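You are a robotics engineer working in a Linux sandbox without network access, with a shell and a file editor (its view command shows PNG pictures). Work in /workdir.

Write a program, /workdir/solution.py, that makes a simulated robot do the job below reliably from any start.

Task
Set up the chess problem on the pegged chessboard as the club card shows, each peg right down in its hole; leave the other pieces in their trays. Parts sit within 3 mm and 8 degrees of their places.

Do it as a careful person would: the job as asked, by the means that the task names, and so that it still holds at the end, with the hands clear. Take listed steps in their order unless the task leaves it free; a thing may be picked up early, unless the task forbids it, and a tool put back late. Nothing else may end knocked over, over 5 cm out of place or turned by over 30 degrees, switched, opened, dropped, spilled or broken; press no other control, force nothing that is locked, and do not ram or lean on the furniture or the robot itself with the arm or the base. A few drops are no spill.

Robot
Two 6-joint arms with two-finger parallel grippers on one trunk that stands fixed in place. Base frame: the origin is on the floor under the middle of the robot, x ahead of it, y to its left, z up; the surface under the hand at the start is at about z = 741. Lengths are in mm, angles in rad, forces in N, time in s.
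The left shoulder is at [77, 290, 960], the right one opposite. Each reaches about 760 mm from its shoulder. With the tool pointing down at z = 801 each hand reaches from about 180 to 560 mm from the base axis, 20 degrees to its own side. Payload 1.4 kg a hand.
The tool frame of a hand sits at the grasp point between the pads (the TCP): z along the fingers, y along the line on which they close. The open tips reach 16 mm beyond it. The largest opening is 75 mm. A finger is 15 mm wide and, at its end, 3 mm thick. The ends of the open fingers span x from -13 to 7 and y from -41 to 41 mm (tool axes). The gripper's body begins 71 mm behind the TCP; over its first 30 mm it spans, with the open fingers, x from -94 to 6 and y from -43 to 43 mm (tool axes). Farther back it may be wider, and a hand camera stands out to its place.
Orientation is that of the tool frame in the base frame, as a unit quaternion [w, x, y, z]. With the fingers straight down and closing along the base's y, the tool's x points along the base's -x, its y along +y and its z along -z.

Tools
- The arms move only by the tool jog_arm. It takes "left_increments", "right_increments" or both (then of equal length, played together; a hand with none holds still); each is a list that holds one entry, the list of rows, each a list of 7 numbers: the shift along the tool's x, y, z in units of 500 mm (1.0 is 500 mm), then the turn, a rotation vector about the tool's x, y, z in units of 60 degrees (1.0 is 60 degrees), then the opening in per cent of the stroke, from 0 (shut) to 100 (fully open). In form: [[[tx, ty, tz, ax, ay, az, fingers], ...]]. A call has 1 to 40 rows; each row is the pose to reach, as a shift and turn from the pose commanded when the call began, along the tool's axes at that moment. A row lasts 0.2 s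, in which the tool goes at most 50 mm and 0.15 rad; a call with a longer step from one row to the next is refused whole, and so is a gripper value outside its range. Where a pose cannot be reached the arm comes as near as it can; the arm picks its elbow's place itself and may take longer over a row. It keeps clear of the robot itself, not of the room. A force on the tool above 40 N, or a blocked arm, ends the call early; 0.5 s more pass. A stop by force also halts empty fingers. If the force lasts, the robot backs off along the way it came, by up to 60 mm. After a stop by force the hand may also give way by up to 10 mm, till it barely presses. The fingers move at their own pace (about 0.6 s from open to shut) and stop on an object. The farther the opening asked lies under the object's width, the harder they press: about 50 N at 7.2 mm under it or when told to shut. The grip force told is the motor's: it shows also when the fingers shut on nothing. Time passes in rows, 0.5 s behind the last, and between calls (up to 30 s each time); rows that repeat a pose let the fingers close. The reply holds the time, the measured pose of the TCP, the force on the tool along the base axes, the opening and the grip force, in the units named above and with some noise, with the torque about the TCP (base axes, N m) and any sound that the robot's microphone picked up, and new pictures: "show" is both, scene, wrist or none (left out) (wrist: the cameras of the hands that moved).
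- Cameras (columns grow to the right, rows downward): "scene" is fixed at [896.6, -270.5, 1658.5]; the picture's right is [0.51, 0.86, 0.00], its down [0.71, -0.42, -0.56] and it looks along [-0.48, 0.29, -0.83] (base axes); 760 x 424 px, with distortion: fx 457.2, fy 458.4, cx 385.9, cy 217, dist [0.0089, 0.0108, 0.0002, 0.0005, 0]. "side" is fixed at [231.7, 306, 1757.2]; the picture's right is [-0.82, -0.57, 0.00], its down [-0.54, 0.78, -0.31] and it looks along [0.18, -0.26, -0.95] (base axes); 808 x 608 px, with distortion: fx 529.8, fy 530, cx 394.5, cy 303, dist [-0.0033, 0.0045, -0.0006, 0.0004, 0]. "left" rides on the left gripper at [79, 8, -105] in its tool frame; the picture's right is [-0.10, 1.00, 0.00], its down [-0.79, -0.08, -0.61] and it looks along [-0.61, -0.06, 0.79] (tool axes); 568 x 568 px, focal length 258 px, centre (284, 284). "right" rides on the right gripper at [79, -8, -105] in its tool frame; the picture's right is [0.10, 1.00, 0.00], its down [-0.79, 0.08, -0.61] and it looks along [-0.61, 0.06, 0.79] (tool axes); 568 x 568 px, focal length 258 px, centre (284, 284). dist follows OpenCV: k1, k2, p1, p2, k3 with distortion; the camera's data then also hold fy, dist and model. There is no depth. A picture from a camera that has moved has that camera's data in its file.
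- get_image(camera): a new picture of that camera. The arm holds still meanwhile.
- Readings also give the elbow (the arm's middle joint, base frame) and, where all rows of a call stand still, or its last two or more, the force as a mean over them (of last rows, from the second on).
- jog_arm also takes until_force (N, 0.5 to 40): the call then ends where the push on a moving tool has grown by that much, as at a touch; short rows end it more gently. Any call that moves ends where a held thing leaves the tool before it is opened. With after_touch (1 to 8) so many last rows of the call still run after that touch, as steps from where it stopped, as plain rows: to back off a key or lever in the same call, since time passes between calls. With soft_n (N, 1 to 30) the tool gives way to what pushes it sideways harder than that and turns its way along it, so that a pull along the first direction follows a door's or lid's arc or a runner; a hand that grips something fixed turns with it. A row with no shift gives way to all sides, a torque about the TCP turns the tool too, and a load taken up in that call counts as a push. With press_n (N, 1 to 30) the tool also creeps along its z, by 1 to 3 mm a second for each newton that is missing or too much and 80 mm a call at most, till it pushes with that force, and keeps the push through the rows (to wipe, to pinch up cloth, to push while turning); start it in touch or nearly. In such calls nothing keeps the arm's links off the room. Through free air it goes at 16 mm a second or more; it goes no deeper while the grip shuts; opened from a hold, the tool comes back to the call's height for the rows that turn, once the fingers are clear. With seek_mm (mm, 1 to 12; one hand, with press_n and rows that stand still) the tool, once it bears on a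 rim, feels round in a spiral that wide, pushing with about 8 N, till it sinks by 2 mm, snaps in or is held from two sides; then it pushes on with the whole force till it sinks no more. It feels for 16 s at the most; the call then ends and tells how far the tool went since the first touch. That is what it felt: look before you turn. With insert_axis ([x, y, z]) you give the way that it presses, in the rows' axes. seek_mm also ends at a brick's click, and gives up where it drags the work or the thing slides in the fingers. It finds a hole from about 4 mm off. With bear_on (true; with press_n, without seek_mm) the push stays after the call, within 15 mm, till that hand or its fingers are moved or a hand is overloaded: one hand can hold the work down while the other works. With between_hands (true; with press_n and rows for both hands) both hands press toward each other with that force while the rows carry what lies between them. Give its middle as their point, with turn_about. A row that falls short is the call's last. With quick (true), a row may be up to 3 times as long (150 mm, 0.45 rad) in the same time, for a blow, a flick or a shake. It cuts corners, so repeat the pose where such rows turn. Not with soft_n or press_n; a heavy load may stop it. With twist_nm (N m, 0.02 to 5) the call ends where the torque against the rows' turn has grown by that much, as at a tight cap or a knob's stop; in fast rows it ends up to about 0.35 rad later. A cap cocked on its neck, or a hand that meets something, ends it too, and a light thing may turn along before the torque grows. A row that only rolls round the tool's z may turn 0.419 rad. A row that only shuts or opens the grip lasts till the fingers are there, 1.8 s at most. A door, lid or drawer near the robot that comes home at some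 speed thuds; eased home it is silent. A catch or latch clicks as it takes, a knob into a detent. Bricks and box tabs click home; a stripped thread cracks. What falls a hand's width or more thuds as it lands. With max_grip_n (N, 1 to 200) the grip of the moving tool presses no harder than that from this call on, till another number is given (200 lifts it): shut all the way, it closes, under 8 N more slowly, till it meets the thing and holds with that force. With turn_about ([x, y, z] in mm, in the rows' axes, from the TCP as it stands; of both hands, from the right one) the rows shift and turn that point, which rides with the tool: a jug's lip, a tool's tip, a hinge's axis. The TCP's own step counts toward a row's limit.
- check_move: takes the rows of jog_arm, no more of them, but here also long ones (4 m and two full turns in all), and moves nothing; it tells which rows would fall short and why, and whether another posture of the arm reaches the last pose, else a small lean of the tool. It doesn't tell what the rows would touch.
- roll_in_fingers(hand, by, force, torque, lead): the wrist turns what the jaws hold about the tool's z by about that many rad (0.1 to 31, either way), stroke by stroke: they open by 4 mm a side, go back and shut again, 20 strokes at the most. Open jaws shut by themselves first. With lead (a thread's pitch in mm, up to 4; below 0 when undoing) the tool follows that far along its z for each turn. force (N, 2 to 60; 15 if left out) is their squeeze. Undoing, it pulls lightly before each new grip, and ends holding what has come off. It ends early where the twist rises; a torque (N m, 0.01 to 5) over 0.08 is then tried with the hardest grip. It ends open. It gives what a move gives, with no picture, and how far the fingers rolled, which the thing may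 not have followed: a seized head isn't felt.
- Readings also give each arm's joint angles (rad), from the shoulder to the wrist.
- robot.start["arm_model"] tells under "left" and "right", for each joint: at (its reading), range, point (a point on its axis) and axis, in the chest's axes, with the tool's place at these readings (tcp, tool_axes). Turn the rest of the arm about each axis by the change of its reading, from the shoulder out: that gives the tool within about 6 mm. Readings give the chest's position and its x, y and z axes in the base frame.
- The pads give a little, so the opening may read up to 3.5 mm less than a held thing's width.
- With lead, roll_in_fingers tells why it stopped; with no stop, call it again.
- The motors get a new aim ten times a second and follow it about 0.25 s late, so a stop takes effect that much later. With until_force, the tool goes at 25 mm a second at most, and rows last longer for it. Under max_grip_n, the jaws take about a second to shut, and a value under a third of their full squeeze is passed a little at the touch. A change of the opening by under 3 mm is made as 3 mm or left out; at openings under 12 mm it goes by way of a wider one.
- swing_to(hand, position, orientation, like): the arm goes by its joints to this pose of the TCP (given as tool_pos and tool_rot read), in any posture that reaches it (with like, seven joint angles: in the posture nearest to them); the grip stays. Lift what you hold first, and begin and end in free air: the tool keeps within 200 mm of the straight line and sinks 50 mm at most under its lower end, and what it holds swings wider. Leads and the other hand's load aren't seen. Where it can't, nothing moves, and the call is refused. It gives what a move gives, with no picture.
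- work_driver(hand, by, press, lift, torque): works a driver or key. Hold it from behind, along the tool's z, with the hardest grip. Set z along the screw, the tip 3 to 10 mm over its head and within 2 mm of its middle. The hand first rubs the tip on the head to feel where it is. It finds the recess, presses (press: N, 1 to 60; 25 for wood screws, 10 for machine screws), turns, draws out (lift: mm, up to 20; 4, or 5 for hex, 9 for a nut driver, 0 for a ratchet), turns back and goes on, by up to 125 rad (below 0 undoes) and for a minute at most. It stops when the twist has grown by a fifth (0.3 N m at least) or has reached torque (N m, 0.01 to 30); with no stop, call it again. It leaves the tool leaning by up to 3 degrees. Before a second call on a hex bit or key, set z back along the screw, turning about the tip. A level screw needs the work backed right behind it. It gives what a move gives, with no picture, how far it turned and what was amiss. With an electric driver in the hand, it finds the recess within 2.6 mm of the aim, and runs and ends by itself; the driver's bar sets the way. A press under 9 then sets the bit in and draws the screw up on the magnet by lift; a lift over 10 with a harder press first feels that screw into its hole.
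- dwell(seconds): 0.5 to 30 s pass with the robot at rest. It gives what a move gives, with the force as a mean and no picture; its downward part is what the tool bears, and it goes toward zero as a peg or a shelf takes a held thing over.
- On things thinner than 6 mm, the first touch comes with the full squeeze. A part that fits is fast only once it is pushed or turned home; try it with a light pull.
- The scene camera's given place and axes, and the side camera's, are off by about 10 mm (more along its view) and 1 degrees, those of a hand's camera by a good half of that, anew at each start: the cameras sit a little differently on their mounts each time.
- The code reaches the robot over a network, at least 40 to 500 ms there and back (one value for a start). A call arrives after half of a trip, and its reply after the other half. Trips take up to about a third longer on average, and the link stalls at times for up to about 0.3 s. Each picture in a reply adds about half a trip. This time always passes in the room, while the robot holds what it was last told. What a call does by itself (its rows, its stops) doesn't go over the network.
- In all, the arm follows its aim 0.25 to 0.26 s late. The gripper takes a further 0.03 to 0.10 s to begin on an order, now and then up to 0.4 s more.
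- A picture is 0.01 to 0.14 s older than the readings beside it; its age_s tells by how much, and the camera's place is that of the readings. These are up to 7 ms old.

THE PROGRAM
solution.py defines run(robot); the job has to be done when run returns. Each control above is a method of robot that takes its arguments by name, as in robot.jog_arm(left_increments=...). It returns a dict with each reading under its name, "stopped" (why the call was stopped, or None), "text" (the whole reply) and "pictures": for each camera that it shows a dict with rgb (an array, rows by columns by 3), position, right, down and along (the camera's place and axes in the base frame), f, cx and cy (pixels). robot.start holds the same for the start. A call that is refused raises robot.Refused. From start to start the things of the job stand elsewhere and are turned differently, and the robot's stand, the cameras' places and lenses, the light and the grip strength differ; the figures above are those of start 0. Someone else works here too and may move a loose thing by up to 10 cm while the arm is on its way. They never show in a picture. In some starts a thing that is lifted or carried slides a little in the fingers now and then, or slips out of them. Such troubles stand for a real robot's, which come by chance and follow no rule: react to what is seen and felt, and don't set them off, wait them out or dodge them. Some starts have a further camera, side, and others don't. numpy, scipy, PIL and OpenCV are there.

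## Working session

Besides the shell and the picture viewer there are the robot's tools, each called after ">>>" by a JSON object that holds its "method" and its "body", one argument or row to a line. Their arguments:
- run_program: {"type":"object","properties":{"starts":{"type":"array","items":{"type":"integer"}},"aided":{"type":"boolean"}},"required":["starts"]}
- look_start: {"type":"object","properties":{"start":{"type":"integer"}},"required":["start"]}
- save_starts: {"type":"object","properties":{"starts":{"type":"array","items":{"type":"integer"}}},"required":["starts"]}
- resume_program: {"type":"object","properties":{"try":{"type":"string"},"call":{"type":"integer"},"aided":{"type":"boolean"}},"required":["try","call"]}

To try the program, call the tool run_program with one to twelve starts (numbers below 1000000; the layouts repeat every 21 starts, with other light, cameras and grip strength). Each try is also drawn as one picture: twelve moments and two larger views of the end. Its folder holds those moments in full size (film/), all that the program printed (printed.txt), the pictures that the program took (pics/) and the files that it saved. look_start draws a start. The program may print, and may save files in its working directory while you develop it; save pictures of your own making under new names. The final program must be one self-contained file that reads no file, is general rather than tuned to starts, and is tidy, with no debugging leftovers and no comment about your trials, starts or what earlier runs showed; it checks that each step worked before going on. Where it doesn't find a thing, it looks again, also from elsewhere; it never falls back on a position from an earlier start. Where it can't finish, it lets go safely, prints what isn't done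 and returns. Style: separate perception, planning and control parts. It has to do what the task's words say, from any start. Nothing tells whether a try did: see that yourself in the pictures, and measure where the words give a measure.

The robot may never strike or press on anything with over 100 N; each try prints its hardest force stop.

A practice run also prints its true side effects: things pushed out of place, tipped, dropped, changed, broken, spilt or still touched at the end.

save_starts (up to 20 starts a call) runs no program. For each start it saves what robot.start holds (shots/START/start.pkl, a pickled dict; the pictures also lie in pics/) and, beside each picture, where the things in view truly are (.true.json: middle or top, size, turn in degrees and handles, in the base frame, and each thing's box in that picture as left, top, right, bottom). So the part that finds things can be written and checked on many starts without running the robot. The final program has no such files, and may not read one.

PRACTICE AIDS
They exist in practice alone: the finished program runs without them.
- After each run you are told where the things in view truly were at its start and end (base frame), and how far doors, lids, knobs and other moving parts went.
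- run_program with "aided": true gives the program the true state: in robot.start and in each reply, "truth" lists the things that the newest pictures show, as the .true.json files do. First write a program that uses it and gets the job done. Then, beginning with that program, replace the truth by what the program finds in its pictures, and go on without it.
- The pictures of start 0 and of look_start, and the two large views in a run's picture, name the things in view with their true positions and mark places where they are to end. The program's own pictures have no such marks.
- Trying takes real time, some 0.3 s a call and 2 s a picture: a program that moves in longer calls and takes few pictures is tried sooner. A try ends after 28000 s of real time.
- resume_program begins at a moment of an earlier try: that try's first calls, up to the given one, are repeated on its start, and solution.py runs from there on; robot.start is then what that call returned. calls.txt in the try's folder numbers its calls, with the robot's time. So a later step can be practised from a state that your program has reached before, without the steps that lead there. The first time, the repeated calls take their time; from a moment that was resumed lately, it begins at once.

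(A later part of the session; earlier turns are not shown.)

>>> {"method": "run_program", "body": {
  "starts": [13,16,6,23,30,40,39],
  "aided": true
}}

```text
start 13: the program ran to its end; ended at 872 s after 435 calls; force stops 0; side effects: none; picture: runs/025_start13/film.png
truly, at the start (base frame, mm): pegged chessboard middle [563.0, -57.0, 745.0], turned -102.0 degrees; white pegged king middle [465.0, 182.0, 747.0], turned -133.0 degrees; white pegged pawn middle [471.0, 270.0, 747.0], turned 70.0 degrees; white pegged knight middle [558.0, 140.0, 746.0], turned -72.0 degrees; white pegged queen middle [694.0, 179.0, 748.0], turned -25.0 degrees; black pegged pawn middle [447.0, -500.0, 758.0], turned -23.0 degrees; black pegged rook middle [409.0, -477.0, 750.0], turned -74.0 degrees; black pegged king middle [630.0, -448.0, 747.0], turned 21.0 degrees; black pegged pawn middle [539.0, -507.0, 758.0], turned 137.0 degrees; black pegged queen middle [486.0, -385.0, 771.0], turned -94.0 degrees; white pegged rook middle [538.0, 313.0, 764.0], turned -94.0 degrees; black chessmen tray middle [551.0, -390.0, 742.0], turned -94.0 degrees; black player clock key middle [171.0, 701.0, 780.0], slid to -0.0 (shut 0.0, open 3.0); black pegged knight middle [552.0, -450.0, 765.0], turned -94.0 degrees; clock reset key middle [116.0, 705.0, 777.0], slid to -0.0 (shut 0.0, open 3.0); white pegged bishop middle [608.0, 308.0, 767.0], turned -94.0 degrees
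truly, at the end (base frame, mm): pegged chessboard middle [563.0, -57.0, 745.0], turned -102.0 degrees; white pegged king middle [465.0, 183.0, 747.0], turned -133.0 degrees; white pegged pawn middle [471.0, 270.0, 747.0], turned 70.0 degrees; white pegged knight middle [584.0, -170.0, 770.0], turned 107.0 degrees; white pegged queen middle [694.0, 179.0, 748.0], turned -25.0 degrees; black pegged pawn middle [620.0, -146.0, 765.0], turned -11.0 degrees; black pegged rook middle [662.0, -95.0, 769.0], turned 94.0 degrees; black pegged king middle [643.0, -182.0, 780.0], turned 104.0 degrees; black pegged pawn middle [613.0, -176.0, 765.0], turned 151.0 degrees; white chessmen tray middle [599.0, 248.0, 742.0], turned -94.0 degrees; white pegged bishop middle [608.0, 308.0, 767.0], turned -94.0 degrees; white pegged rook middle [538.0, 313.0, 764.0], turned -94.0 degrees; blue patch plug middle [809.0, 227.0, 744.0], turned 177.0 degrees; blue patch plug middle [840.0, 226.0, 744.0], turned 177.0 degrees; yellow patch plug middle [871.0, 224.0, 744.0], turned 177.0 degrees; black pegged queen middle [486.0, -385.0, 771.0], turned -94.0 degrees
truly, parts that move: black player clock key slides from 0 (shut) to 3 (open) mm: -0 at the start, -0 to -0 on the way, -0 at the end; clock reset key slides from 0 (shut) to 3 (open) mm: -0 at the start, -0 to -0 on the way, -0 at the end; sandwich press switch turns from -7 (shut) to 7 (open) degrees: -7 at the start, -7 to -7 on the way, -7 at the end
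                                                    ~~~^^~~~~~~~~~~~~~~~~~~~~~~~~~
TypeError: can't multiply sequence by non-int of type 'numpy.bool'

stock e8: H h8: T H h7: H g7: H h6: S S Tp H d5: cpu 245

start 16: the program ran to its end; ended at 255 s after 107 calls; force stops 0; side effects: none; picture: runs/025_start16/film.png
truly, at the start (base frame, mm): pegged chessboard middle [574.0, 77.0, 754.0], turned -89.0 degrees; white pegged king middle [406.0, 472.0, 757.0], turned -47.0 degrees; white pegged pawn middle [435.0, 370.0, 768.0], turned 69.0 degrees; white pegged knight middle [605.0, 356.0, 756.0], turned 29.0 degrees; white pegged queen middle [521.0, 278.0, 757.0], turned -104.0 degrees; black pegged pawn middle [430.0, -345.0, 768.0], turned -36.0 degrees; black pegged rook middle [465.0, -153.0, 757.0], turned 87.0 degrees; black pegged king middle [532.0, -154.0, 757.0], turned -89.0 degrees; black pegged pawn middle [563.0, -435.0, 751.0], turned 1.0 degrees; sandwich press switch middle [496.0, -667.0, 931.0], turned to -7.0 degrees (shut -7.0, open 7.0); empty can middle [20.0, -641.0, 961.0], turned -177.0 degrees; black pegged queen middle [506.0, -257.0, 780.0], turned -87.0 degrees; black pegged knight middle [579.0, -313.0, 775.0], turned -87.0 degrees; empty can middle [-65.0, -646.0, 961.0], turned -177.0 degrees; black chessmen tray middle [571.0, -254.0, 752.0], turned -87.0 degrees; white pegged rook middle [471.0, 442.0, 773.0], turned -87.0 degrees
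truly, at the end (base frame, mm): pegged chessboard middle [574.0, 77.0, 754.0], turned -89.0 degrees; white pegged king middle [406.0, 472.0, 757.0], turned -47.0 degrees; white pegged pawn middle [435.0, 370.0, 768.0], turned 69.0 degrees; white pegged knight middle [605.0, 356.0, 756.0], turned 29.0 degrees; white pegged queen middle [521.0, 278.0, 757.0], turned -104.0 degrees; black pegged pawn middle [430.0, -345.0, 768.0], turned -36.0 degrees; black pegged rook middle [366.0, 157.0, 752.0], turned 27.0 degrees; black pegged king middle [532.0, -154.0, 757.0], turned -89.0 degrees; black pegged pawn middle [563.0, -435.0, 751.0], turned 1.0 degrees; black pegged queen middle [506.0, -257.0, 780.0], turned -87.0 degrees; black chessmen tray middle [571.0, -254.0, 752.0], turned -87.0 degrees; black pegged knight middle [579.0, -313.0, 775.0], turned -87.0 degrees; white pegged rook middle [471.0, 442.0, 773.0], turned -87.0 degrees; white chessmen tray middle [539.0, 386.0, 752.0], turned -87.0 degrees; white pegged bishop middle [541.0, 446.0, 777.0], turned -87.0 degrees; white patch plug middle [804.0, -236.0, 754.0], turned 3.0 degrees
truly, parts that move: sandwich press switch turns from -7 (shut) to 7 (open) degrees: -7 at the start, -7 to -7 on the way, -7 at the end
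                                                    ~~~^^~~~~~~~~~~~~~~~~~~~~~~~~~
TypeError: can't multiply sequence by non-int of type 'numpy.bool'

stock h8: Tp cpu 76

start 6: the program ran to its end; ended at 353 s after 202 calls; force stops 0; side effects: none; picture: runs/025_start6/film.png
truly, at the start (base frame, mm): pegged chessboard middle [539.0, 88.0, 748.0], turned -90.0 degrees; white pegged king middle [510.0, 412.0, 779.0], turned -94.0 degrees; white pegged pawn middle [475.0, 499.0, 762.0], turned 62.0 degrees; white pegged knight middle [533.0, 306.0, 750.0], turned 95.0 degrees; white pegged queen middle [667.0, 303.0, 751.0], turned 121.0 degrees; black pegged pawn middle [410.0, -125.0, 762.0], turned 178.0 degrees; black pegged rook middle [437.0, -339.0, 751.0], turned 74.0 degrees; black pegged king middle [613.0, -230.0, 751.0], turned -3.0 degrees; black pegged pawn middle [525.0, -349.0, 762.0], turned -43.0 degrees; black pegged queen middle [465.0, -226.0, 774.0], turned -94.0 degrees; black chessmen tray middle [530.0, -231.0, 746.0], turned -94.0 degrees; black pegged knight middle [530.0, -291.0, 769.0], turned -94.0 degrees; white pegged rook middle [515.0, 472.0, 767.0], turned -94.0 degrees; white chessmen tray middle [575.0, 407.0, 746.0], turned -94.0 degrees; white pegged bishop middle [585.0, 467.0, 771.0], turned -94.0 degrees
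truly, at the end (base frame, mm): pegged chessboard middle [539.0, 88.0, 748.0], turned -90.0 degrees; white pegged king middle [510.0, 412.0, 779.0], turned -94.0 degrees; white pegged pawn middle [475.0, 499.0, 762.0], turned 62.0 degrees; white pegged knight middle [533.0, 306.0, 750.0], turned 95.0 degrees; white pegged queen middle [667.0, 303.0, 751.0], turned 121.0 degrees; black pegged pawn middle [614.0, -16.0, 769.0], turned 163.0 degrees; black pegged rook middle [437.0, -339.0, 752.0], turned 74.0 degrees; black pegged king middle [645.0, -16.0, 784.0], turned 101.0 degrees; black pegged pawn middle [525.0, -349.0, 762.0], turned -43.0 degrees; black pegged queen middle [465.0, -226.0, 774.0], turned -94.0 degrees; black pegged knight middle [530.0, -291.0, 769.0], turned -94.0 degrees; black chessmen tray middle [530.0, -231.0, 746.0], turned -94.0 degrees; sandwich press switch middle [406.0, -632.0, 925.0], turned to -7.0 degrees (shut -7.0, open 7.0); white pegged rook middle [515.0, 472.0, 767.0], turned -94.0 degrees; white chessmen tray middle [575.0, 407.0, 746.0], turned -94.0 degrees; white patch lead middle [753.0, -381.0, 745.0]
truly, parts that move: sandwich press switch turns from -7 (shut) to 7 (open) degrees: -7 at the start, -7 to -7 on the way, -7 at the end
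                                                    ~~~^^~~~~~~~~~~~~~~~~~~~~~~~~~
TypeError: can't multiply sequence by non-int of type 'numpy.bool'

stock h8: H h7: H e8: cpu 91

start 23: the program ran to its end; ended at 1224 s after 712 calls; force stops 0; side effects: none; picture: runs/025_start23/film.png
truly, at the start (base frame, mm): pegged chessboard middle [521.0, 187.0, 756.0], turned -84.0 degrees; white pegged king middle [449.0, 652.0, 759.0], turned -178.0 degrees; white pegged pawn middle [388.0, 486.0, 769.0], turned 88.0 degrees; white pegged knight middle [502.0, 419.0, 763.0], turned -146.0 degrees; white pegged queen middle [599.0, 501.0, 759.0], turned 53.0 degrees; black pegged pawn middle [440.0, -62.0, 769.0], turned -83.0 degrees; black pegged rook middle [434.0, -13.0, 761.0], turned -126.0 degrees; black pegged king middle [542.0, -225.0, 758.0], turned -96.0 degrees; black pegged pawn middle [607.0, -73.0, 769.0], turned -28.0 degrees; sandwich press switch middle [504.0, -536.0, 933.0], turned to -7.0 degrees (shut -7.0, open 7.0); white pegged rook middle [431.0, 571.0, 775.0], turned -85.0 degrees; empty can middle [27.0, -531.0, 962.0], turned -175.0 degrees; white chessmen tray middle [502.0, 517.0, 753.0], turned -85.0 degrees; black pegged queen middle [496.0, -126.0, 782.0], turned -85.0 degrees; white pegged bishop middle [501.0, 577.0, 778.0], turned -85.0 degrees; black pegged knight middle [572.0, -179.0, 776.0], turned -85.0 degrees
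truly, at the end (base frame, mm): pegged chessboard middle [521.0, 187.0, 756.0], turned -84.0 degrees; white pegged king middle [423.0, 102.0, 791.0], turned 70.0 degrees; white pegged pawn middle [454.0, 105.0, 776.0], turned 30.0 degrees; white pegged knight middle [576.0, 87.0, 781.0], turned 75.0 degrees; white pegged queen middle [534.0, 204.0, 787.0], turned -35.0 degrees; black pegged pawn middle [603.0, 120.0, 776.0], turned -88.0 degrees; black pegged rook middle [627.0, 183.0, 780.0], turned 148.0 degrees; black pegged king middle [635.0, 93.0, 791.0], turned 61.0 degrees; black pegged pawn middle [606.0, 90.0, 776.0], turned 0.0 degrees; white pegged rook middle [431.0, 571.0, 775.0], turned -85.0 degrees; white chessmen tray middle [502.0, 517.0, 753.0], turned -85.0 degrees; black pegged queen middle [496.0, -126.0, 782.0], turned -85.0 degrees; white pegged bishop middle [501.0, 577.0, 778.0], turned -85.0 degrees; sandwich press switch middle [504.0, -536.0, 933.0], turned to -7.0 degrees (shut -7.0, open 7.0); empty can middle [27.0, -531.0, 962.0], turned -175.0 degrees; black pegged knight middle [572.0, -179.0, 776.0], turned -85.0 degrees
truly, parts that move: sandwich press switch turns from -7 (shut) to 7 (open) degrees: -7 at the start, -7 to -7 on the way, -7 at the end
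Looking again, as the left arm stopped short (stopped in row 3 (left hand): the held thing left the tool; the commanded pose is now the measured one).
The problem is set up.
stock h8: Tp H h7: H e8: H H g7: H h6: H d5: T ! T H g2: H g1: T H inspect cpu 259

start 30: the program ran to its end; ended at 1343 s after 715 calls; force stops 0; side effects: none; picture: runs/025_start30/film.png
truly, at the start (base frame, mm): pegged chessboard middle [565.0, 155.0, 752.0], turned -86.0 degrees; white pegged king middle [467.0, 460.0, 783.0], turned -86.0 degrees; white pegged pawn middle [407.0, 381.0, 754.0], turned -132.0 degrees; white pegged knight middle [548.0, 602.0, 756.0], turned 4.0 degrees; white pegged queen middle [478.0, 354.0, 755.0], turned -75.0 degrees; black pegged pawn middle [451.0, -88.0, 766.0], turned -47.0 degrees; black pegged rook middle [445.0, -300.0, 755.0], turned -9.0 degrees; black pegged king middle [648.0, -150.0, 754.0], turned 134.0 degrees; black pegged pawn middle [619.0, -100.0, 766.0], turned -26.0 degrees; sandwich press switch middle [507.0, -604.0, 929.0], turned to -7.0 degrees (shut -7.0, open 7.0); empty can middle [30.0, -587.0, 959.0], turned -176.0 degrees; white chessmen tray middle [531.0, 464.0, 750.0], turned -86.0 degrees; black pegged queen middle [510.0, -194.0, 778.0], turned -86.0 degrees; white pegged rook middle [463.0, 520.0, 771.0], turned -86.0 degrees; black pegged knight middle [584.0, -249.0, 773.0], turned -86.0 degrees; white pegged bishop middle [532.0, 524.0, 775.0], turned -86.0 degrees
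truly, at the end (base frame, mm): pegged chessboard middle [565.0, 155.0, 752.0], turned -86.0 degrees; white pegged king middle [465.0, 73.0, 788.0], turned -135.0 degrees; white pegged pawn middle [495.0, 75.0, 773.0], turned 133.0 degrees; white pegged knight middle [616.0, 53.0, 778.0], turned -69.0 degrees; white pegged queen middle [579.0, 171.0, 783.0], turned 16.0 degrees; black pegged pawn middle [644.0, 85.0, 773.0], turned -32.0 degrees; black pegged rook middle [671.0, 147.0, 776.0], turned 133.0 degrees; black pegged king middle [677.0, 57.0, 788.0], turned 75.0 degrees; black pegged pawn middle [646.0, 56.0, 773.0], turned -12.0 degrees; white pegged rook middle [463.0, 520.0, 771.0], turned -86.0 degrees; white chessmen tray middle [531.0, 464.0, 750.0], turned -86.0 degrees; black pegged queen middle [510.0, -195.0, 778.0], turned -86.0 degrees; sandwich press switch middle [507.0, -604.0, 929.0], turned to -7.0 degrees (shut -7.0, open 7.0); white pegged bishop middle [532.0, 524.0, 775.0], turned -86.0 degrees; empty can middle [30.0, -587.0, 959.0], turned -176.0 degrees; black pegged knight middle [584.0, -250.0, 773.0], turned -86.0 degrees
truly, parts that move: sandwich press switch turns from -7 (shut) to 7 (open) degrees: -7 at the start, -7 to -7 on the way, -7 at the end
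Looking again, as the black rook isn't seen in the fingers.
Looking again, as the white knight isn't seen in the fingers.
The problem is set up.
stock h8: T H h7: H e8: Tp ! H g7: H h6: Tp ! H d5: T H g2: T H g1: H inspect cpu 259

start 40: the program ran to its end; ended at 191 s after 96 calls; force stops 0; side effects: none; picture: runs/025_start40/film.png
truly, at the start (base frame, mm): pegged chessboard middle [585.0, 133.0, 745.0], turned -94.0 degrees; white pegged king middle [468.0, 423.0, 747.0], turned -34.0 degrees; white pegged pawn middle [457.0, 475.0, 747.0], turned 106.0 degrees; white pegged knight middle [669.0, 493.0, 746.0], turned -19.0 degrees; white pegged queen middle [558.0, 341.0, 748.0], turned -73.0 degrees; black pegged pawn middle [494.0, -74.0, 758.0], turned -89.0 degrees; black pegged rook middle [426.0, -311.0, 752.0], turned -4.0 degrees; black pegged king middle [547.0, -292.0, 747.0], turned -102.0 degrees; black pegged pawn middle [535.0, -23.0, 742.0], turned 178.0 degrees; sandwich press switch middle [452.0, -596.0, 922.0], turned to -7.0 degrees (shut -7.0, open 7.0); white pegged rook middle [524.0, 511.0, 764.0], turned -92.0 degrees; empty can middle [-21.0, -529.0, 951.0], turned 178.0 degrees; black pegged queen middle [498.0, -189.0, 771.0], turned -92.0 degrees; black pegged knight middle [565.0, -251.0, 765.0], turned -92.0 degrees; black player clock key middle [143.0, 885.0, 780.0], slid to -0.0 (shut 0.0, open 3.0); white pegged bishop middle [594.0, 508.0, 767.0], turned -92.0 degrees
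truly, at the end (base frame, mm): pegged chessboard middle [585.0, 133.0, 745.0], turned -94.0 degrees; white pegged king middle [468.0, 423.0, 747.0], turned -34.0 degrees; white pegged pawn middle [457.0, 475.0, 747.0], turned 106.0 degrees; white pegged knight middle [669.0, 493.0, 746.0], turned -19.0 degrees; white pegged queen middle [558.0, 341.0, 748.0], turned -73.0 degrees; black pegged pawn middle [494.0, -74.0, 758.0], turned -89.0 degrees; black pegged rook middle [426.0, -311.0, 752.0], turned -4.0 degrees; black pegged king middle [569.0, -267.0, 759.0], turned -102.0 degrees; black pegged pawn middle [535.0, -23.0, 742.0], turned 178.0 degrees; black pegged knight middle [565.0, -251.0, 765.0], turned -92.0 degrees; black pegged queen middle [498.0, -189.0, 771.0], turned -92.0 degrees; black chessmen tray middle [563.0, -191.0, 742.0], turned -92.0 degrees; white patch lead middle [783.0, -321.0, 741.0]; white patch plug middle [772.0, -190.0, 744.0], turned -2.0 degrees; white patch plug middle [803.0, -191.0, 744.0], turned -2.0 degrees; right lead tray middle [826.0, -296.0, 739.0], turned -2.0 degrees
truly, parts that move: sandwich press switch turns from -7 (shut) to 7 (open) degrees: -7 at the start, -7 to -7 on the way, -7 at the end; black player clock key slides from 0 (shut) to 3 (open) mm: -0 at the start, -0 to -0 on the way, -0 at the end
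Looking again, as the right arm stopped short (stopped in row 4 (right hand): the held thing left the tool; the commanded pose is now the measured one).
                                                    ~~~^^~~~~~~~~~~~~~~~~~~~~~~~~~
TypeError: can't multiply sequence by non-int of type 'numpy.bool'

stock h8: Tp ! cpu 79

start 39: the program ran to its end; ended at 1013 s after 465 calls; force stops 0; side effects: none; picture: runs/025_start39/film.png
truly, at the start (base frame, mm): pegged chessboard middle [577.0, 71.0, 760.0], turned -99.0 degrees; white pegged king middle [536.0, 382.0, 790.0], turned -93.0 degrees; white pegged pawn middle [467.0, 316.0, 762.0], turned 38.0 degrees; white pegged knight middle [663.0, 410.0, 761.0], turned 94.0 degrees; white pegged queen middle [565.0, 266.0, 763.0], turned -77.0 degrees; black pegged pawn middle [437.0, -361.0, 773.0], turned -88.0 degrees; black pegged rook middle [497.0, -317.0, 779.0], turned -93.0 degrees; black pegged king middle [531.0, -127.0, 765.0], turned -52.0 degrees; black pegged pawn middle [582.0, -372.0, 773.0], turned 38.0 degrees; sandwich press switch middle [447.0, -663.0, 936.0], turned to -7.0 degrees (shut -7.0, open 7.0); empty can middle [-24.0, -588.0, 966.0], turned 177.0 degrees; white pegged rook middle [540.0, 442.0, 779.0], turned -93.0 degrees; black pegged queen middle [500.0, -257.0, 786.0], turned -93.0 degrees; empty can middle [-109.0, -583.0, 966.0], turned 177.0 degrees; white pegged bishop middle [610.0, 438.0, 782.0], turned -93.0 degrees; white chessmen tray middle [601.0, 379.0, 757.0], turned -93.0 degrees
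truly, at the end (base frame, mm): pegged chessboard middle [577.0, 71.0, 760.0], turned -99.0 degrees; white pegged king middle [536.0, 382.0, 790.0], turned -93.0 degrees; white pegged pawn middle [467.0, 316.0, 762.0], turned 38.0 degrees; white pegged knight middle [605.0, -39.0, 785.0], turned 80.0 degrees; white pegged queen middle [565.0, 266.0, 763.0], turned -77.0 degrees; black pegged pawn middle [639.0, -15.0, 780.0], turned -54.0 degrees; black pegged rook middle [679.0, 40.0, 784.0], turned -46.0 degrees; black pegged king middle [665.0, -49.0, 795.0], turned 18.0 degrees; black pegged pawn middle [635.0, -44.0, 780.0], turned 71.0 degrees; white chessmen tray middle [601.0, 379.0, 757.0], turned -93.0 degrees; white pegged rook middle [540.0, 442.0, 779.0], turned -93.0 degrees; white pegged bishop middle [610.0, 438.0, 782.0], turned -93.0 degrees; black pegged queen middle [500.0, -257.0, 786.0], turned -93.0 degrees; blue patch plug middle [791.0, 362.0, 759.0], turned 177.0 degrees; blue patch plug middle [822.0, 360.0, 759.0], turned 177.0 degrees; black pegged knight middle [567.0, -321.0, 780.0], turned -93.0 degrees
truly, parts that move: sandwich press switch turns from -7 (shut) to 7 (open) degrees: -7 at the start, -7 to -7 on the way, -7 at the end
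Looking again, as the left arm stopped short (stopped in row 10 (left hand): the held thing left the tool; the commanded pose is now the measured one).
                                                    ~~~^^~~~~~~~~~~~~~~~~~~~~~~~~~
TypeError: can't multiply sequence by non-int of type 'numpy.bool'

stock e8: H miss H h8: T H ! H h7: H g7: H h6: T H d5: cpu 212
```

```bash
cd /workdir; cat dev/trace.py; wc -l src/*.py; ls runs | tail -30
```

```text
PROBLEM={'g1':('white','king'),'d5':('white','queen'),'h6':('white','knight'),'g2':('white','pawn'),'h8':('black','king'),'e8':('black','rook'),'g7':('black','pawn'),'h7':('black','pawn')}
CUR={};STAT=[]
def _wrap(cls,name,before=None,after=None):
    f=getattr(cls,name)
    def g(s,*a,**k):
        if before:before(s,*a,**k)
        r=f(s,*a,**k)
        try:
            if after:after(s,r,*a,**k)
        except Exception:note('DEV ERROR',_tb.format_exc()[-300:])
        return r
    setattr(cls,name,g)
def _tr(p):
    ts=[t for k,t in TRUTH.items() if k.startswith(f'{p.colour} pegged {p.shape.kind}')]
    if not ts or 'pegged chessboard' not in TRUTH:return ''
    S=CUR['job'].scene;t=min(ts,key=lambda t:norm(to_world(S,t['centre'])-p.middle))
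    return f"| truth d{p.middle-to_world(S,t['centre'])} tilt {t['tilt']} @{t['call']}"
def _pd(p): return f"{p} {p.middle} tilt {angle_between(p.axis,UP)/DEG:.0f} head {bearing(p.axis)/DEG:.0f} {_tr(p)}"
def _td(T): return f"{T[:3,3]} tilt {-np.arcsin(T[2,0])/DEG:.0f} head {bearing(-T[:3,0])/DEG:.0f} roll {np.arcsin(T[2,1])/DEG:.0f}"
def _tag(t):
    def f(s,*a,**k):TAG[0]=t
    return f
def _loc0(s,v,lm):CUR['T']=v.tool
def _loc(s,r,v,lm):
    d=twist_between(CUR['T'],v.tool)
    if not r or norm(d[:3])>5:note('   locate',v.hand[0],TAG[0],r,d*[1,1,1,57,57,57])
_wrap(Eye,'locate',_loc0,_loc)
def _fol(s,r,piece,pivot,axes,spreads):
    record('fit',views=[v.n for v in s.free],piece=(*piece.name,r[0].frame),prior=piece.frame,pivot=pivot,axes=axes,spreads=spreads,agree=r[1],others=[(*p.name,p.frame) for p in s.scene.pieces]);CUR.setdefault('ag',[]).append(f'{r[1]:.2f}')
_wrap(Tracker,'follow',None,_fol)
def _ag():return '/'.join(CUR.pop('ag',[]))
_wrap(Handler,'_aim_at_piece',_tag('aim'),lambda s,r,*a:note('  aim',_ag(),'shift',r[:3,3]-(s.piece.frame@s.hold.tool)[:3,3],'togo',r[:3,3]-s.arm.tool[:3,3],'lead',s.arm.command[:3,3]-s.arm.reading[:3,3]))
def _m0(s,*a,**k):CUR['g']=s.grip
def _m(s,r,*a,**k):
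    g=CUR['g'];h=s.hold.height;note('  held',_ag(),'open',s.arm.opening,'pivot',s.grip.at(h),'gamma %.0f out %.0f'%(np.arctan2(-s.grip.axis[0],-s.grip.axis[2])/DEG,s.grip.axis[1]/DEG),'dtip',s.grip.at(0)-g.at(0),'tilt %.0f'%(angle_between(s.held.axis,UP)/DEG),('tip %s'%(s.held.at(0)-CUR['hole'])) if TAG[0]=='set' else '',_tr(s.held))
_wrap(Handler,'_measure',_m0,_m)
def _si(s,hole):TAG[0]='set';CUR['hole']=hole
_wrap(Handler,'set_in',_si,lambda s,r,h:note('  seated',_ag(),_pd(s.piece)))
_wrap(Handler,'_come_over',None,lambda s,r,h:note('  over',_td(s.arm.tool)))
_wrap(Handler,'_enter',None,lambda s,r,h:r or (note('  ENTER FAILED'),STAT.append('miss')))
_wrap(Handler,'_stand_up',lambda s,*a:note('  stand up'))
_wrap(Handler,'lay_down',_tag('lay'),lambda s,r,*a:note('  laid',_pd(s.piece)))
_wrap(Handler,'recover',lambda s,*a:note('  RECOVER',_ag(),_sys.exc_info()[1]))
_wrap(Crew,'examine',_tag('examine'));_wrap(Crew,'survey',_tag('survey'))
_wrap(Crew,'find_furniture',_tag('over'),lambda s,r,n:record('scene',board=s.scene.board.frame,trays=[t.frame for t in s.scene.trays]))
def _cr(s,r,c):
    F={q:s._figure(np.mean(p,0)) for q,p in s.patches.items() if p};note('card',len(F),r==PROBLEM,'%.2f'%min([f[1] for f in F.values()]+[9]))
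    if r and r!=PROBLEM:STAT.append('WRONG CARD')
_wrap(Card,'read',None,_cr);_wrap(Crew,'read_card',_tag('card'))
_wrap(Scene,'lose',lambda s,p:note('  LOSE',TAG[0],_pd(p)))
def _s0(s,views,spots,*a,**k):
    CUR['known']=list(s.pieces)
    if s.lost:record('search',views=[v.n for v in views],spots=spots,pieces=[(*p.name,p.frame) for p in s.pieces],lost=[(*p.name,p.frame) for p in s.lost])
_wrap(Scene,'search',_s0,lambda s,r,*a,**k:[note('  found',_pd(p)) for p in s.pieces if p not in CUR['known']])
def _h0(s,router,plan):
    p=router.piece;T=p.frame@plan.hold.tool;k='S' if isinstance(plan,Shove) else 'H' if plan.stop.upright else 'T';STAT.append(k+'p'*(plan.hold.height==ON_PEG))
    note(' PLAN',k,_pd(p),f'risk {plan.risk:.1f}',plan.hold.hand,'s',plan.hold.height,f'open {plan.hold.opening:.0f}',_td(T),f'skew {np.arcsin(T[:3,1]@p.axis)/DEG:.0f}','pad',into(T,p.at(plan.hold.height)),'to',plan.stroke if k=='S' else plan.stop.middle)
_wrap(Job,'_handle',_h0)
import sys as _sys
def _a0(s,sq):
    note('ADVANCE',sq,s.steps[sq],'surprises',s.crew.surprises,f'cpu {_time.process_time()-CUR["t0"]:.0f}');flush_views()
    if s.steps[sq]==0:STAT.append(sq+':')
    snapshot(s.crew,str(_N[0]),problem=s.scene.problem,failed=s.scene.failed_poses,steps=dict(s.steps),lost=[(*p.name,p.frame) for p in s.scene.lost])
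    if STAT.count('!')>=LIMIT:raise RuntimeError('too many setbacks')
_wrap(Job,'_advance',_a0)
def _sb(s,msg):Exception.__init__(s,msg);note('SETBACK',msg);STAT.append('!')
Setback.__init__=_sb
_wrap(Job,'__init__',lambda s,r:CUR.update(job=s))
LIMIT=12;RESUME=None
_wrap(Crew,'inspect_board',_tag('inspect'),lambda s,r:(note('inspected',_ag()),STAT.append('inspect')))
_wrap(Job,'take_stock',lambda s:(note('STOCK',s.crew.surprises),STAT.append('stock')))
_run=run
def run(robot):
    robot=Proxy(robot);CUR['t0']=_time.process_time();del STAT[:]
    try:
        if RESUME:
            job=CUR['job']=Job.__new__(Job);job.crew,x=restore(robot,RESUME);job.crew.surprises=0;job.scene=job.crew.scene;job.scene.problem=x['problem'];job.scene.failed_poses=x.get('failed',[]);job.steps=x['steps'];job.scene.lost=[Piece(a,SHAPES[k],f) for a,k,f in x['lost']]
            print(job.work(),job.open_squares());job.clear_hands()
        else:_run(robot)
    except Exception: print(_tb.format_exc()[-150:]);note(_tb.format_exc())
    print(*STAT,f'cpu {_time.process_time()-CUR["t0"]:.0f}');flush_views();record('truth',truth=TRUTH)
def _rt0(s,v,t):CUR['tf']=t.frame
def _rt(s,r,v,t):
    d=twist_between(CUR['tf'],t.frame)[[0,1,5]]*[1,1,57]
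    if not r or np.abs(d*[1,1,3]).max()>1.2:note('  TRAY',r,len(v),d);STAT.append('tray' if r else 'NOTRAY')
_wrap(Scene,'refit_tray',_rt0,_rt);_wrap(Crew,'check_tray',_tag('tray'))
   198 src/a_geometry.py
   133 src/b_things.py
   251 src/c_camera.py
   318 src/d_furniture.py
   366 src/e_pieces.py
    98 src/f_card.py
   153 src/g_scene.py
   167 src/h_clearance.py
    92 src/i_paths.py
   369 src/j_grasps.py
   111 src/k_arm.py
   158 src/l_crew.py
   258 src/m_handling.py
   173 src/n_job.py
  2845 total
020_start0
020_start8
021_start10
021_start11
021_start12
021_start2
021_start3
021_start4
021_start5
021_start6
022_start2
023_start13
023_start14
023_start15
023_start16
023_start17
023_start19
023_start20
023_start5
023_start6
024_start13
024_start15
024_start16
025_start13
025_start16
025_start23
025_start30
025_start39
025_start40
025_start6
```

```bash
cd /workdir; cat src/m_handling.py src/n_job.py
```

```text
# ======================================================================================
# Control: handling a piece.
# ======================================================================================

class Handler:
    """Handles one piece with one hand. At a hole, the other hand's camera helps."""

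    FIRM_GRIP, LOOSE_GRIP = 34.0, 6.0

    def __init__(self, crew, piece, hold):
        self.crew, self.scene, self.piece, self.hold = crew, crew.scene, piece, hold
        self.hand, self.arm = hold.hand, crew.arms[hold.hand]
        self.goal = piece.frame @ hold.tool  # The tool pose that is being worked toward.
        self.grip = None  # While the piece is held: the piece as it lies in the tool's frame.

    def _aim_at_piece(self, least_agreement=Tracker.GOOD_FIT):
        """Looks at the resting piece; returns the tool pose for the hold."""
        view = self.crew.look(self.hand, self.piece.middle)
        spot = self.piece.at(self.hold.height)
        seen, agreement = self.scene.sighted([view], self.piece, self.hold.height)
        if self.scene.lose_vanished([view], spot) or agreement < least_agreement:
            raise Setback(f"things round the {self.piece} aren't where they were")
        return shifted(self.piece.frame @ self.hold.tool, seen.at(self.hold.height) - spot + (self.arm.tool - view.tool)[:3, 3])

    def _reach(self):
        """Brings the hand down to the hold in stages, looking at each; returns the way back up."""
        goal = self.goal
        up = unit(UP - goal[:3, 1] * goal[2, 1])
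        top = out_of(self.piece.frame, self.piece.shape.corners)[:, 2].max()
        clear = up * (top + 11 - out_of(goal, FINGERTIP * UP)[2])
        self.crew.park(OTHER[self.hand])
        self.crew.travel(self.hand, shifted(goal, clear + 30 * up), self.hold.opening, 20.0)
        self.arm.glide(shifted(self._aim_at_piece(), clear))
        goal = self._aim_at_piece()
        self.arm.settle(goal[:3, 3] + clear - 3 * up, tolerance=(1.0, 1.0, 3.0))
        self.arm.nudge(goal[:3, 3] + up - self.arm.tool[:3, 3], 4.0)
        tolerance = np.array([1.2, 1.2, 2.0 if self.piece.upright else 0.9])
        for tries, leniency in ((3, [0.3, 0.3, 0.3]), (2, [0.8, 0.8, 1.6]), (2, [2.0, 2.0, 3.0])):
            self.arm.settle(goal[:3, 3], tolerance=tolerance, tries=tries)
            goal = self._aim_at_piece(0.8 * Tracker.GOOD_FIT)
            if norm((goal[:3, 3] - self.arm.tool[:3, 3]) / (tolerance + leniency)) < 1:
                return clear
        raise Setback(f"the fingers don't get down to the {self.piece}")

    def shove(self, stroke):
        clear = self._reach()
        end = self.arm.tool[:3, 3] + stroke
        self.arm.nudge(stroke, 2.0)
        self.arm.nudge(max((end - self.arm.tool[:3, 3]) @ unit(stroke), 0) * unit(stroke), 2.0)
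        self.arm.rise(clear[2] + 20)
        height = self.hold.height
        seen, agreement = self.scene.sighted([self.crew.look(self.hand, end)], self.piece, height)
        if agreement > Tracker.GOOD_FIT and norm(seen.at(height) - self.piece.at(height)) < 2.5:
            raise Setback(f"the shove hasn't moved the {self.piece}")

    def pick(self):
        self._reach()
        self.arm.set_fingers(0.0, max_grip_n=self.FIRM_GRIP)
        self.scene.pieces.remove(self.piece)
        grip = replace(self.piece, frame=inverse(self.hold.tool))
        turn = turn_of(aligning(grip.axis, grip.axis * [1, abs(grip.axis[1]) > 0.85, 1]))
        self.grip = grip.moved(np.r_[0, 0, 0, turn], grip.at(self.hold.height))
        self._check_fingers()
        self.arm.rise(16, 4.0)
        self.arm.rise(14, 7.0)
        self._measure([self.crew.look(self.hand, self.piece.middle)])

    @property
    def held(self):
        """The held piece, where it is now."""
        return replace(self.grip, frame=self.arm.tool @ self.grip.frame)

    def _check_fingers(self):
        if self.arm.shut_on_nothing:
            raise Setback(f"the {self.piece} isn't in the fingers")

    def _measure(self, views, doubt=1.0):
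        """Measures how the piece lies in the fingers; the first view is this hand's."""
        self._check_fingers()
        held, axes = self.held, views[0].tool[:3, :3]
        off_middle, most = self.grip.at(self.hold.height)[1], 0.7 if held.shape.round else 3.0
        held.frame = shifted(held.frame, (np.clip(off_middle, -most, most) - off_middle) * axes[:, 1])
        seen, agreement = Tracker(self.scene, views, held).follow_held(held, held.at(self.hold.height), axes, doubt)
        if agreement < Tracker.GOOD_FIT:
            raise Setback(f"the {self.piece} isn't seen in the fingers")
        self.grip = replace(seen, frame=inverse(self.arm.tool) @ seen.frame)

    def _carry(self, tool):
        self.crew.travel(self.hand, tool, margin=16.0, load=placed(self.grip.frame, self.grip.shape.balls))
        self._check_fingers()

    def _let_go(self, opening):
        """Opens the fingers and takes them up, clear of the piece."""
        self.piece.frame, self.grip = self.held.frame, None
        self.scene.pieces.append(self.piece)
        self.arm.set_fingers(opening)
        self.arm.rise(42)

    def lay_down(self, *choices):
        """Lays the held piece down like one of some stops, from the first list that has a feasible one."""
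        for stops in choices:
            tool = plan_laying(self.crew.room(self.hand), self.grip, self.arm.opening, stops)
            if tool is not None:
                break
        else:
            raise Setback(f"there is no way to lay the {self.piece} down")
        self.goal = tool
        self._carry(shifted(tool, 45 * UP))
        self.crew.look(self.hand, tool[:3, 3])
        self.arm.glide(shifted(tool, 3 * UP))
        self.arm.settle(tool[:3, 3], tolerance=(4.0, 4.0, 1.0), tries=3)
        self._let_go(self.arm.opening + 12)

    def _plan_entry(self, hole, near=None):
        plan = plan_entry(Room(self.scene, self.arm.eye), self.grip, self.hold.height, self.arm.opening, hole, near)
        if plan is None:
            raise Setback(f"the {self.piece} can't be set in as it is held")
        self.goal = plan[0]
        return plan

    def _watch(self, hole):
        """Measures the held piece with both cameras; returns where its peg's tip is from the hole."""
        self._measure([self.crew.look(hand, hole) for hand in (self.hand, OTHER[self.hand])], 0.6)
        if self.crew.confused:
            raise Setback("the board isn't where it was")
        return self.held.at(0.0) - hole

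    def _post_lookout(self, entry):
        """Brings the other camera to where it will see the peg go in."""
        lookout = best_lookout(self.crew.room(OTHER[self.hand]), replace(self.grip, frame=entry @ self.grip.frame),
                               (entry @ self.arm.eye.mount)[:3, 3], placed(entry, hand_balls(self.hand, self.arm.opening)))
        if lookout is None:
            raise Setback("the other camera has no sight of the hole")
        self.crew.travel(OTHER[self.hand], lookout)

    def _come_over(self, hole):
        """Brings the peg over a hole and the other camera beside it; returns the opening to let go
        with. Where the piece turns out to lie otherwise in the fingers, the hand comes in anew."""
        entry, _ = self._plan_entry(hole)
        for _ in range(4):
            self.crew.park(OTHER[self.hand])
            self._carry(shifted(entry, 32 * UP))
            self._measure([self.crew.look(self.hand, hole)])
            entry, _ = self._plan_entry(hole, entry)
            if self.arm.turn_to(entry) > 14 * DEG:
                continue
            self.arm.glide(shifted(entry, 15 * UP))
            self._post_lookout(entry)
            self._watch(hole)
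            entry, opening = self._plan_entry(hole, entry)
            if self.arm.turn_to(entry) < 14 * DEG:
                self.arm.glide(shifted(entry, 6 * UP), 4.0)
                return opening
        raise Setback(f"the {self.piece} doesn't stay put in the fingers")

    def _aim_tip(self, hole):
        """Brings the peg's tip just over the hole's middle."""
        for tolerance in (0.8, 0.9, 1.1, 1.3):
            tip = self.held.at(0.0) - hole
            if tip[2] < 4 < norm(tip[:2]):
                self.arm.rise(7 - tip[2], 3.0)
            self.arm.settle(hole + 2.5 * UP, self.grip.at(0.0), (0.5, 0.5, 1.6))
            if norm(self._watch(hole)[:2]) < tolerance:
                break

    def _lower_tip(self, hole, depth):
        """Lowers the peg's tip to a depth in the hole, or till it is held up. Returns how deep it is
        seen in the hole, whose place then also tells how the piece leans."""
        travel = self.held.at(0.0)[2] - hole[2] + depth + 9
        while travel > 1 and not self.arm.resists(-UP):
            miss = hole - depth * UP - self.held.at(0.0)
            if miss[2] > -0.7:
                break
            sink = min(max(-miss[2], 1.0), 4.0, travel)
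            self.arm.nudge(0.5 * level(miss).clip(-1.5, 1.5) - sink * UP, 2.0)
            travel -= sink
        tip = self._watch(hole)
        if tip[2] > -1.5 or norm(tip[:2]) > max(3.0, 0.5 - 0.8 * tip[2]):
            return 0.0
        self._peg_is_at(hole + tip[2] / 2 * UP)
        return -tip[2]

    def _peg_is_at(self, place):
        """Takes the piece to have swung in the fingers so that its axis runs through a place."""
        pivot = self.grip.at(self.hold.height)
        swing = aligning(self.grip.axis, pivot - into(self.arm.tool, place))
        self.grip = self.grip.moved(np.r_[0, 0, 0, turn_of(swing)], pivot)

    def _stand_up(self, hole, depth):
        """With the peg's tip in the hole, leads the piece upright; it swings in the loosened grip."""
        self.arm.set_fingers(0.0, max_grip_n=self.LOOSE_GRIP)
        pivot, tip = self.grip.at(self.hold.height), hole - np.clip(depth - 1, 3.5, 6) * UP
        for axis in (unit(self.held.axis + UP), UP):
            self.arm.settle(tip + self.hold.height * axis, pivot, (1.5, 1.5, 2.0), 3)
        self._peg_is_at(tip)

    def _enter(self, hole):
        """Sets the peg's tip into the hole, stands the piece up and lowers it; tells if it is in."""
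        self._aim_tip(hole)
        for upright in np.array([5, 5.5, 7]) * DEG:
            lean = angle_between(self.held.axis, UP)
            depth = self._lower_tip(hole, np.interp(lean / DEG, [5, 10, 25], [6.5, 5.0, 3.5]))
            if not depth:
                break
            if angle_between(self.held.axis, UP) < upright:
                return self._lower_tip(hole, PEG_LENGTH) > 6
            self._stand_up(hole, depth)
        return False

    def _back_out(self, hole):
        """Lifts the peg clear of the board, takes a firm grip again and measures the piece."""
        self.arm.rise(5 + max(hole[2] - self.held.at(0.0)[2], 0), 3.0)
        self.arm.set_fingers(0.0, max_grip_n=self.FIRM_GRIP)
        self._watch(hole)

    def set_in(self, hole):
        """Sets the held piece right down in a hole, lets go and checks that it sits there."""
        opening, planned = self._come_over(hole), self.grip
        for misses in itertools.count(1):
            if self._enter(hole):
                break
            self._back_out(hole)
            if misses == 6:
                raise Setback(f"the peg of the {self.piece} doesn't go in")
            if misses == 3:
                self.scene.failed_poses.append(self.goal)
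            if misses == 3 or angle_between(self.grip.axis, planned.axis) > 10 * DEG:
                opening, planned = self._come_over(hole), self.grip
        self._let_go(opening)
        if not self.scene.check_seat([self.crew.look(hand, hole) for hand in HANDS], self.piece, hole):
            raise Setback(f"the {self.piece} isn't seen sitting in its hole")

    def recover(self, stops):
        """After a setback: gets the hand clear and lays down what it still holds."""
        for _ in range(3):
            self.scene.failed_poses.append(self.goal)
            if self.grip is not None and self.arm.shut_on_nothing:
                self.piece.frame, self.grip = self.held.frame, None
                self.scene.lose(self.piece)
            try:
                if self.arm.tool[2, 3] < TABLE + OVER_ANY_PIECE:
                    self.arm.rise(25)
                self.crew.park(OTHER[self.hand])
                if self.grip is not None:
                    self.lay_down(stops)
                return
            except Setback as setback:
                print(f"Trying another way out, as {setback}.")
        if self.grip is not None:
            self._put_down_here()

    def _put_down_here(self):
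        """Lowers the held piece to just above whatever is beneath it, and lets go."""
        drops = np.arange(0, 400, 2.0)
        balls = np.vstack([hand_balls(self.hand, self.arm.opening + 8), placed(self.grip.frame, self.grip.shape.balls)])
        gaps = self.crew.room(self.hand).gap(shifted(self.arm.tool, -np.outer(drops, UP)), balls)
        self.arm.nudge(-drops[np.argmax(gaps < 2)] * UP, 6.0)
        self._let_go(self.arm.opening + 8)
# ======================================================================================
# Control: the job.
# ======================================================================================

class Job:
    """Fills the card's squares, far ones first, and looks again after every setback."""

    MOST_STEPS = 12  # For one square.

    def __init__(self, robot):
        self.crew = Crew(robot)
        self.scene, self.steps = self.crew.scene, {}

    def _occupant(self, square):
        """The right piece if it sits on its square, else None."""
        hole = self.scene.board.hole(square)
        return next((piece for piece in self.scene.pieces
                     if piece.name == self.scene.problem[square] and piece.sits_in(hole)), None)

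    def open_squares(self):
        """The squares still to be filled: those far off and those that will be hemmed in come first."""
        holes = {square: self.scene.board.hole(square) for square in self.scene.problem}
        urgency = {square: hole[0] + 12 * sum(norm(hole - other) < 1.2 * SQUARE for other in holes.values())
                   for square, hole in holes.items() if self._occupant(square) is None}
        return sorted(urgency, key=urgency.get, reverse=True)

    def _candidates(self, square):
        placed_well = [self._occupant(other) for other in self.scene.problem]
        return [piece for piece in self.scene.pieces if piece.name == self.scene.problem[square] and piece not in placed_well]

    def _router(self, piece, ignore=()):
        return Router(self.scene, [arm.eye for arm in self.crew.arms.values()], piece, ignore)

    def _search_for(self, square):
        """Looks for a piece for a square: where it was last seen, then all over the table."""
        for piece in [lost for lost in self.scene.lost if lost.name == self.scene.problem[square]]:
            self.crew.examine(piece, (-50, -15, 20, 55), 170)
        board = self.scene.board
        fronts = [pose(about(UP, -np.pi / 2), board.frame[:3, 3] + [-240, aside, 0]) for aside in (-200, 200)]
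        for frame in [tray.frame for tray in self.scene.trays] + [board.frame] + fronts:
            if not self._candidates(square):
                self.crew.survey(frame, True, (50 - 5 * (self.steps[square] % 4)) * DEG)
        if not self._candidates(square):
            self.steps[square] += self.MOST_STEPS // 3
            raise Setback(f"the {' '.join(self.scene.problem[square])} isn't found")

    def _handle(self, router, plan):
        """Carries out a route's next move, or a shove."""
        handler = Handler(self.crew, router.piece, plan.hold)
        try:
            if isinstance(plan, Shove):
                handler.shove(plan.stroke)
                return
            handler.pick()
            if plan.stop.upright:
                handler.set_in(plan.stop.at(PEG_LENGTH))
            else:
                handler.lay_down([plan.stop], router.table_spots)
        except Setback:
            handler.recover(router.table_spots)
            raise

    def _make_way(self, router):
        """For a piece that is hard to take: moves a needed neighbour that is in the way to a spare
        hole, or shoves the piece. Tells if it did either."""
        piece = router.piece
        needed = [other for square in self.open_squares() for other in self._candidates(square) if other is not piece]
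        for other in needed:
            if norm(other.middle - piece.middle) < 200 and self._router(piece, [other]).taking_risk + 1.2 < router.taking_risk:
                its_router = self._router(other)
                route = its_router.route_to(its_router.spare_holes)
                if route.hold is not None:
                    self._handle(its_router, route)
                    return True
        shove = Shove() if piece.upright else plan_shove(self.scene, router.rooms.values(), piece)
        if shove.risk + 0.9 < router.taking_risk:
            self._handle(router, shove)
            return True
        return False

    def _advance(self, square):
        """Takes a piece one move nearer to a square."""
        hole = self.scene.board.hole(square)
        self.steps[square] += 1
        if not self._candidates(square):
            self._search_for(square)
            return
        piece = min(self._candidates(square), key=lambda piece: norm(piece.middle - hole) - 150 * piece.upright - 2000 * min(piece.agreement, 0.68))
        if not self.scene.is_seated(piece):
            for tray in self.scene.trays:
                if tray.gap(piece.middle) < 50:
                    self.crew.check_tray(tray)
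            self.crew.examine(piece)
            if piece not in self._candidates(square):
                return
        router = self._router(piece)
        if router.taking_risk < 2.4 or not self._make_way(router):
            route = router.route_to([standing_in(piece, hole)])
            if route.hold is None:
                self.steps[square] += self.MOST_STEPS // 3
                raise Setback(f"there is no way for the {piece} to {square}")
            self._handle(router, route)

    def _persist(self, step, *choices):
        """Carries out a step with each of some choices in turn, till it works."""
        for choice in choices[:-1]:
            try:
                return step(choice)
            except Setback as setback:
                print(f"Looking again, as {setback}.")
        return step(choices[-1])

    def take_stock(self):
        """Finds board, trays and pieces. Pieces that were set on the board are taken to have gone with it."""
        seated = [replace(piece, frame=inverse(self.scene.board.frame) @ piece.frame)
                  for piece in self.scene.pieces + self.scene.lost if self.scene.is_seated(piece)]
        self._persist(self.crew.find_furniture, 4, 6, 8)
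        self.scene.pieces = [replace(piece, frame=self.scene.board.frame @ piece.frame) for piece in seated]
        self.scene.problem = self.scene.problem or self.crew.read_card()
        if seated:
            self.crew.inspect_board()
        for tray in sorted(self.scene.trays, key=lambda tray: -tray.frame[1, 3]):
            self._persist(partial(self.crew.survey, tray.frame, True), 40 * DEG, 30 * DEG)
        self.steps, self.crew.surprises = dict.fromkeys(self.scene.problem, 0), 0

    def work(self):
        """Works till a look over the board shows the job done, which it tells, or till it is stuck."""
        inspections = 0
        while not self.crew.confused and inspections < 4:
            squares = [square for square in self.open_squares() if self.steps[square] < self.MOST_STEPS]
            if self.open_squares() and not squares:
                break
            try:
                if squares:
                    self._advance(squares[0])
                else:
                    inspections += 1
                    self.crew.inspect_board()
                    if not self.open_squares():
                        return True
            except Setback as setback:
                print(f"Looking again, as {setback}.")
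        return False

    def clear_hands(self):
        for hand in HANDS * 2:
            try:
                self.crew.park(hand)
            except Setback as setback:
                print(f"The {hand} hand isn't out of the way yet, as {setback}.")

    def undone(self):
        """What is left to do, in words."""
        if self.scene.board is None or not self.scene.problem:
            return "the board, the trays or the card couldn't be made out"
        return ", ".join(f"no {' '.join(self.scene.problem[square])} is seen on {square}"
                         for square in self.open_squares()) or "the last look over the board"


def run(robot):
    job = Job(robot)
    for _ in range(4):
        try:
            job.take_stock()
            done = job.work()
        except Setback as setback:
            print(f"Starting over, as {setback}.")
            done = False
        job.clear_hands()
        if done:
            print("The problem is set up.")
            return
    print(f"Not done: {job.undone()}.")
```

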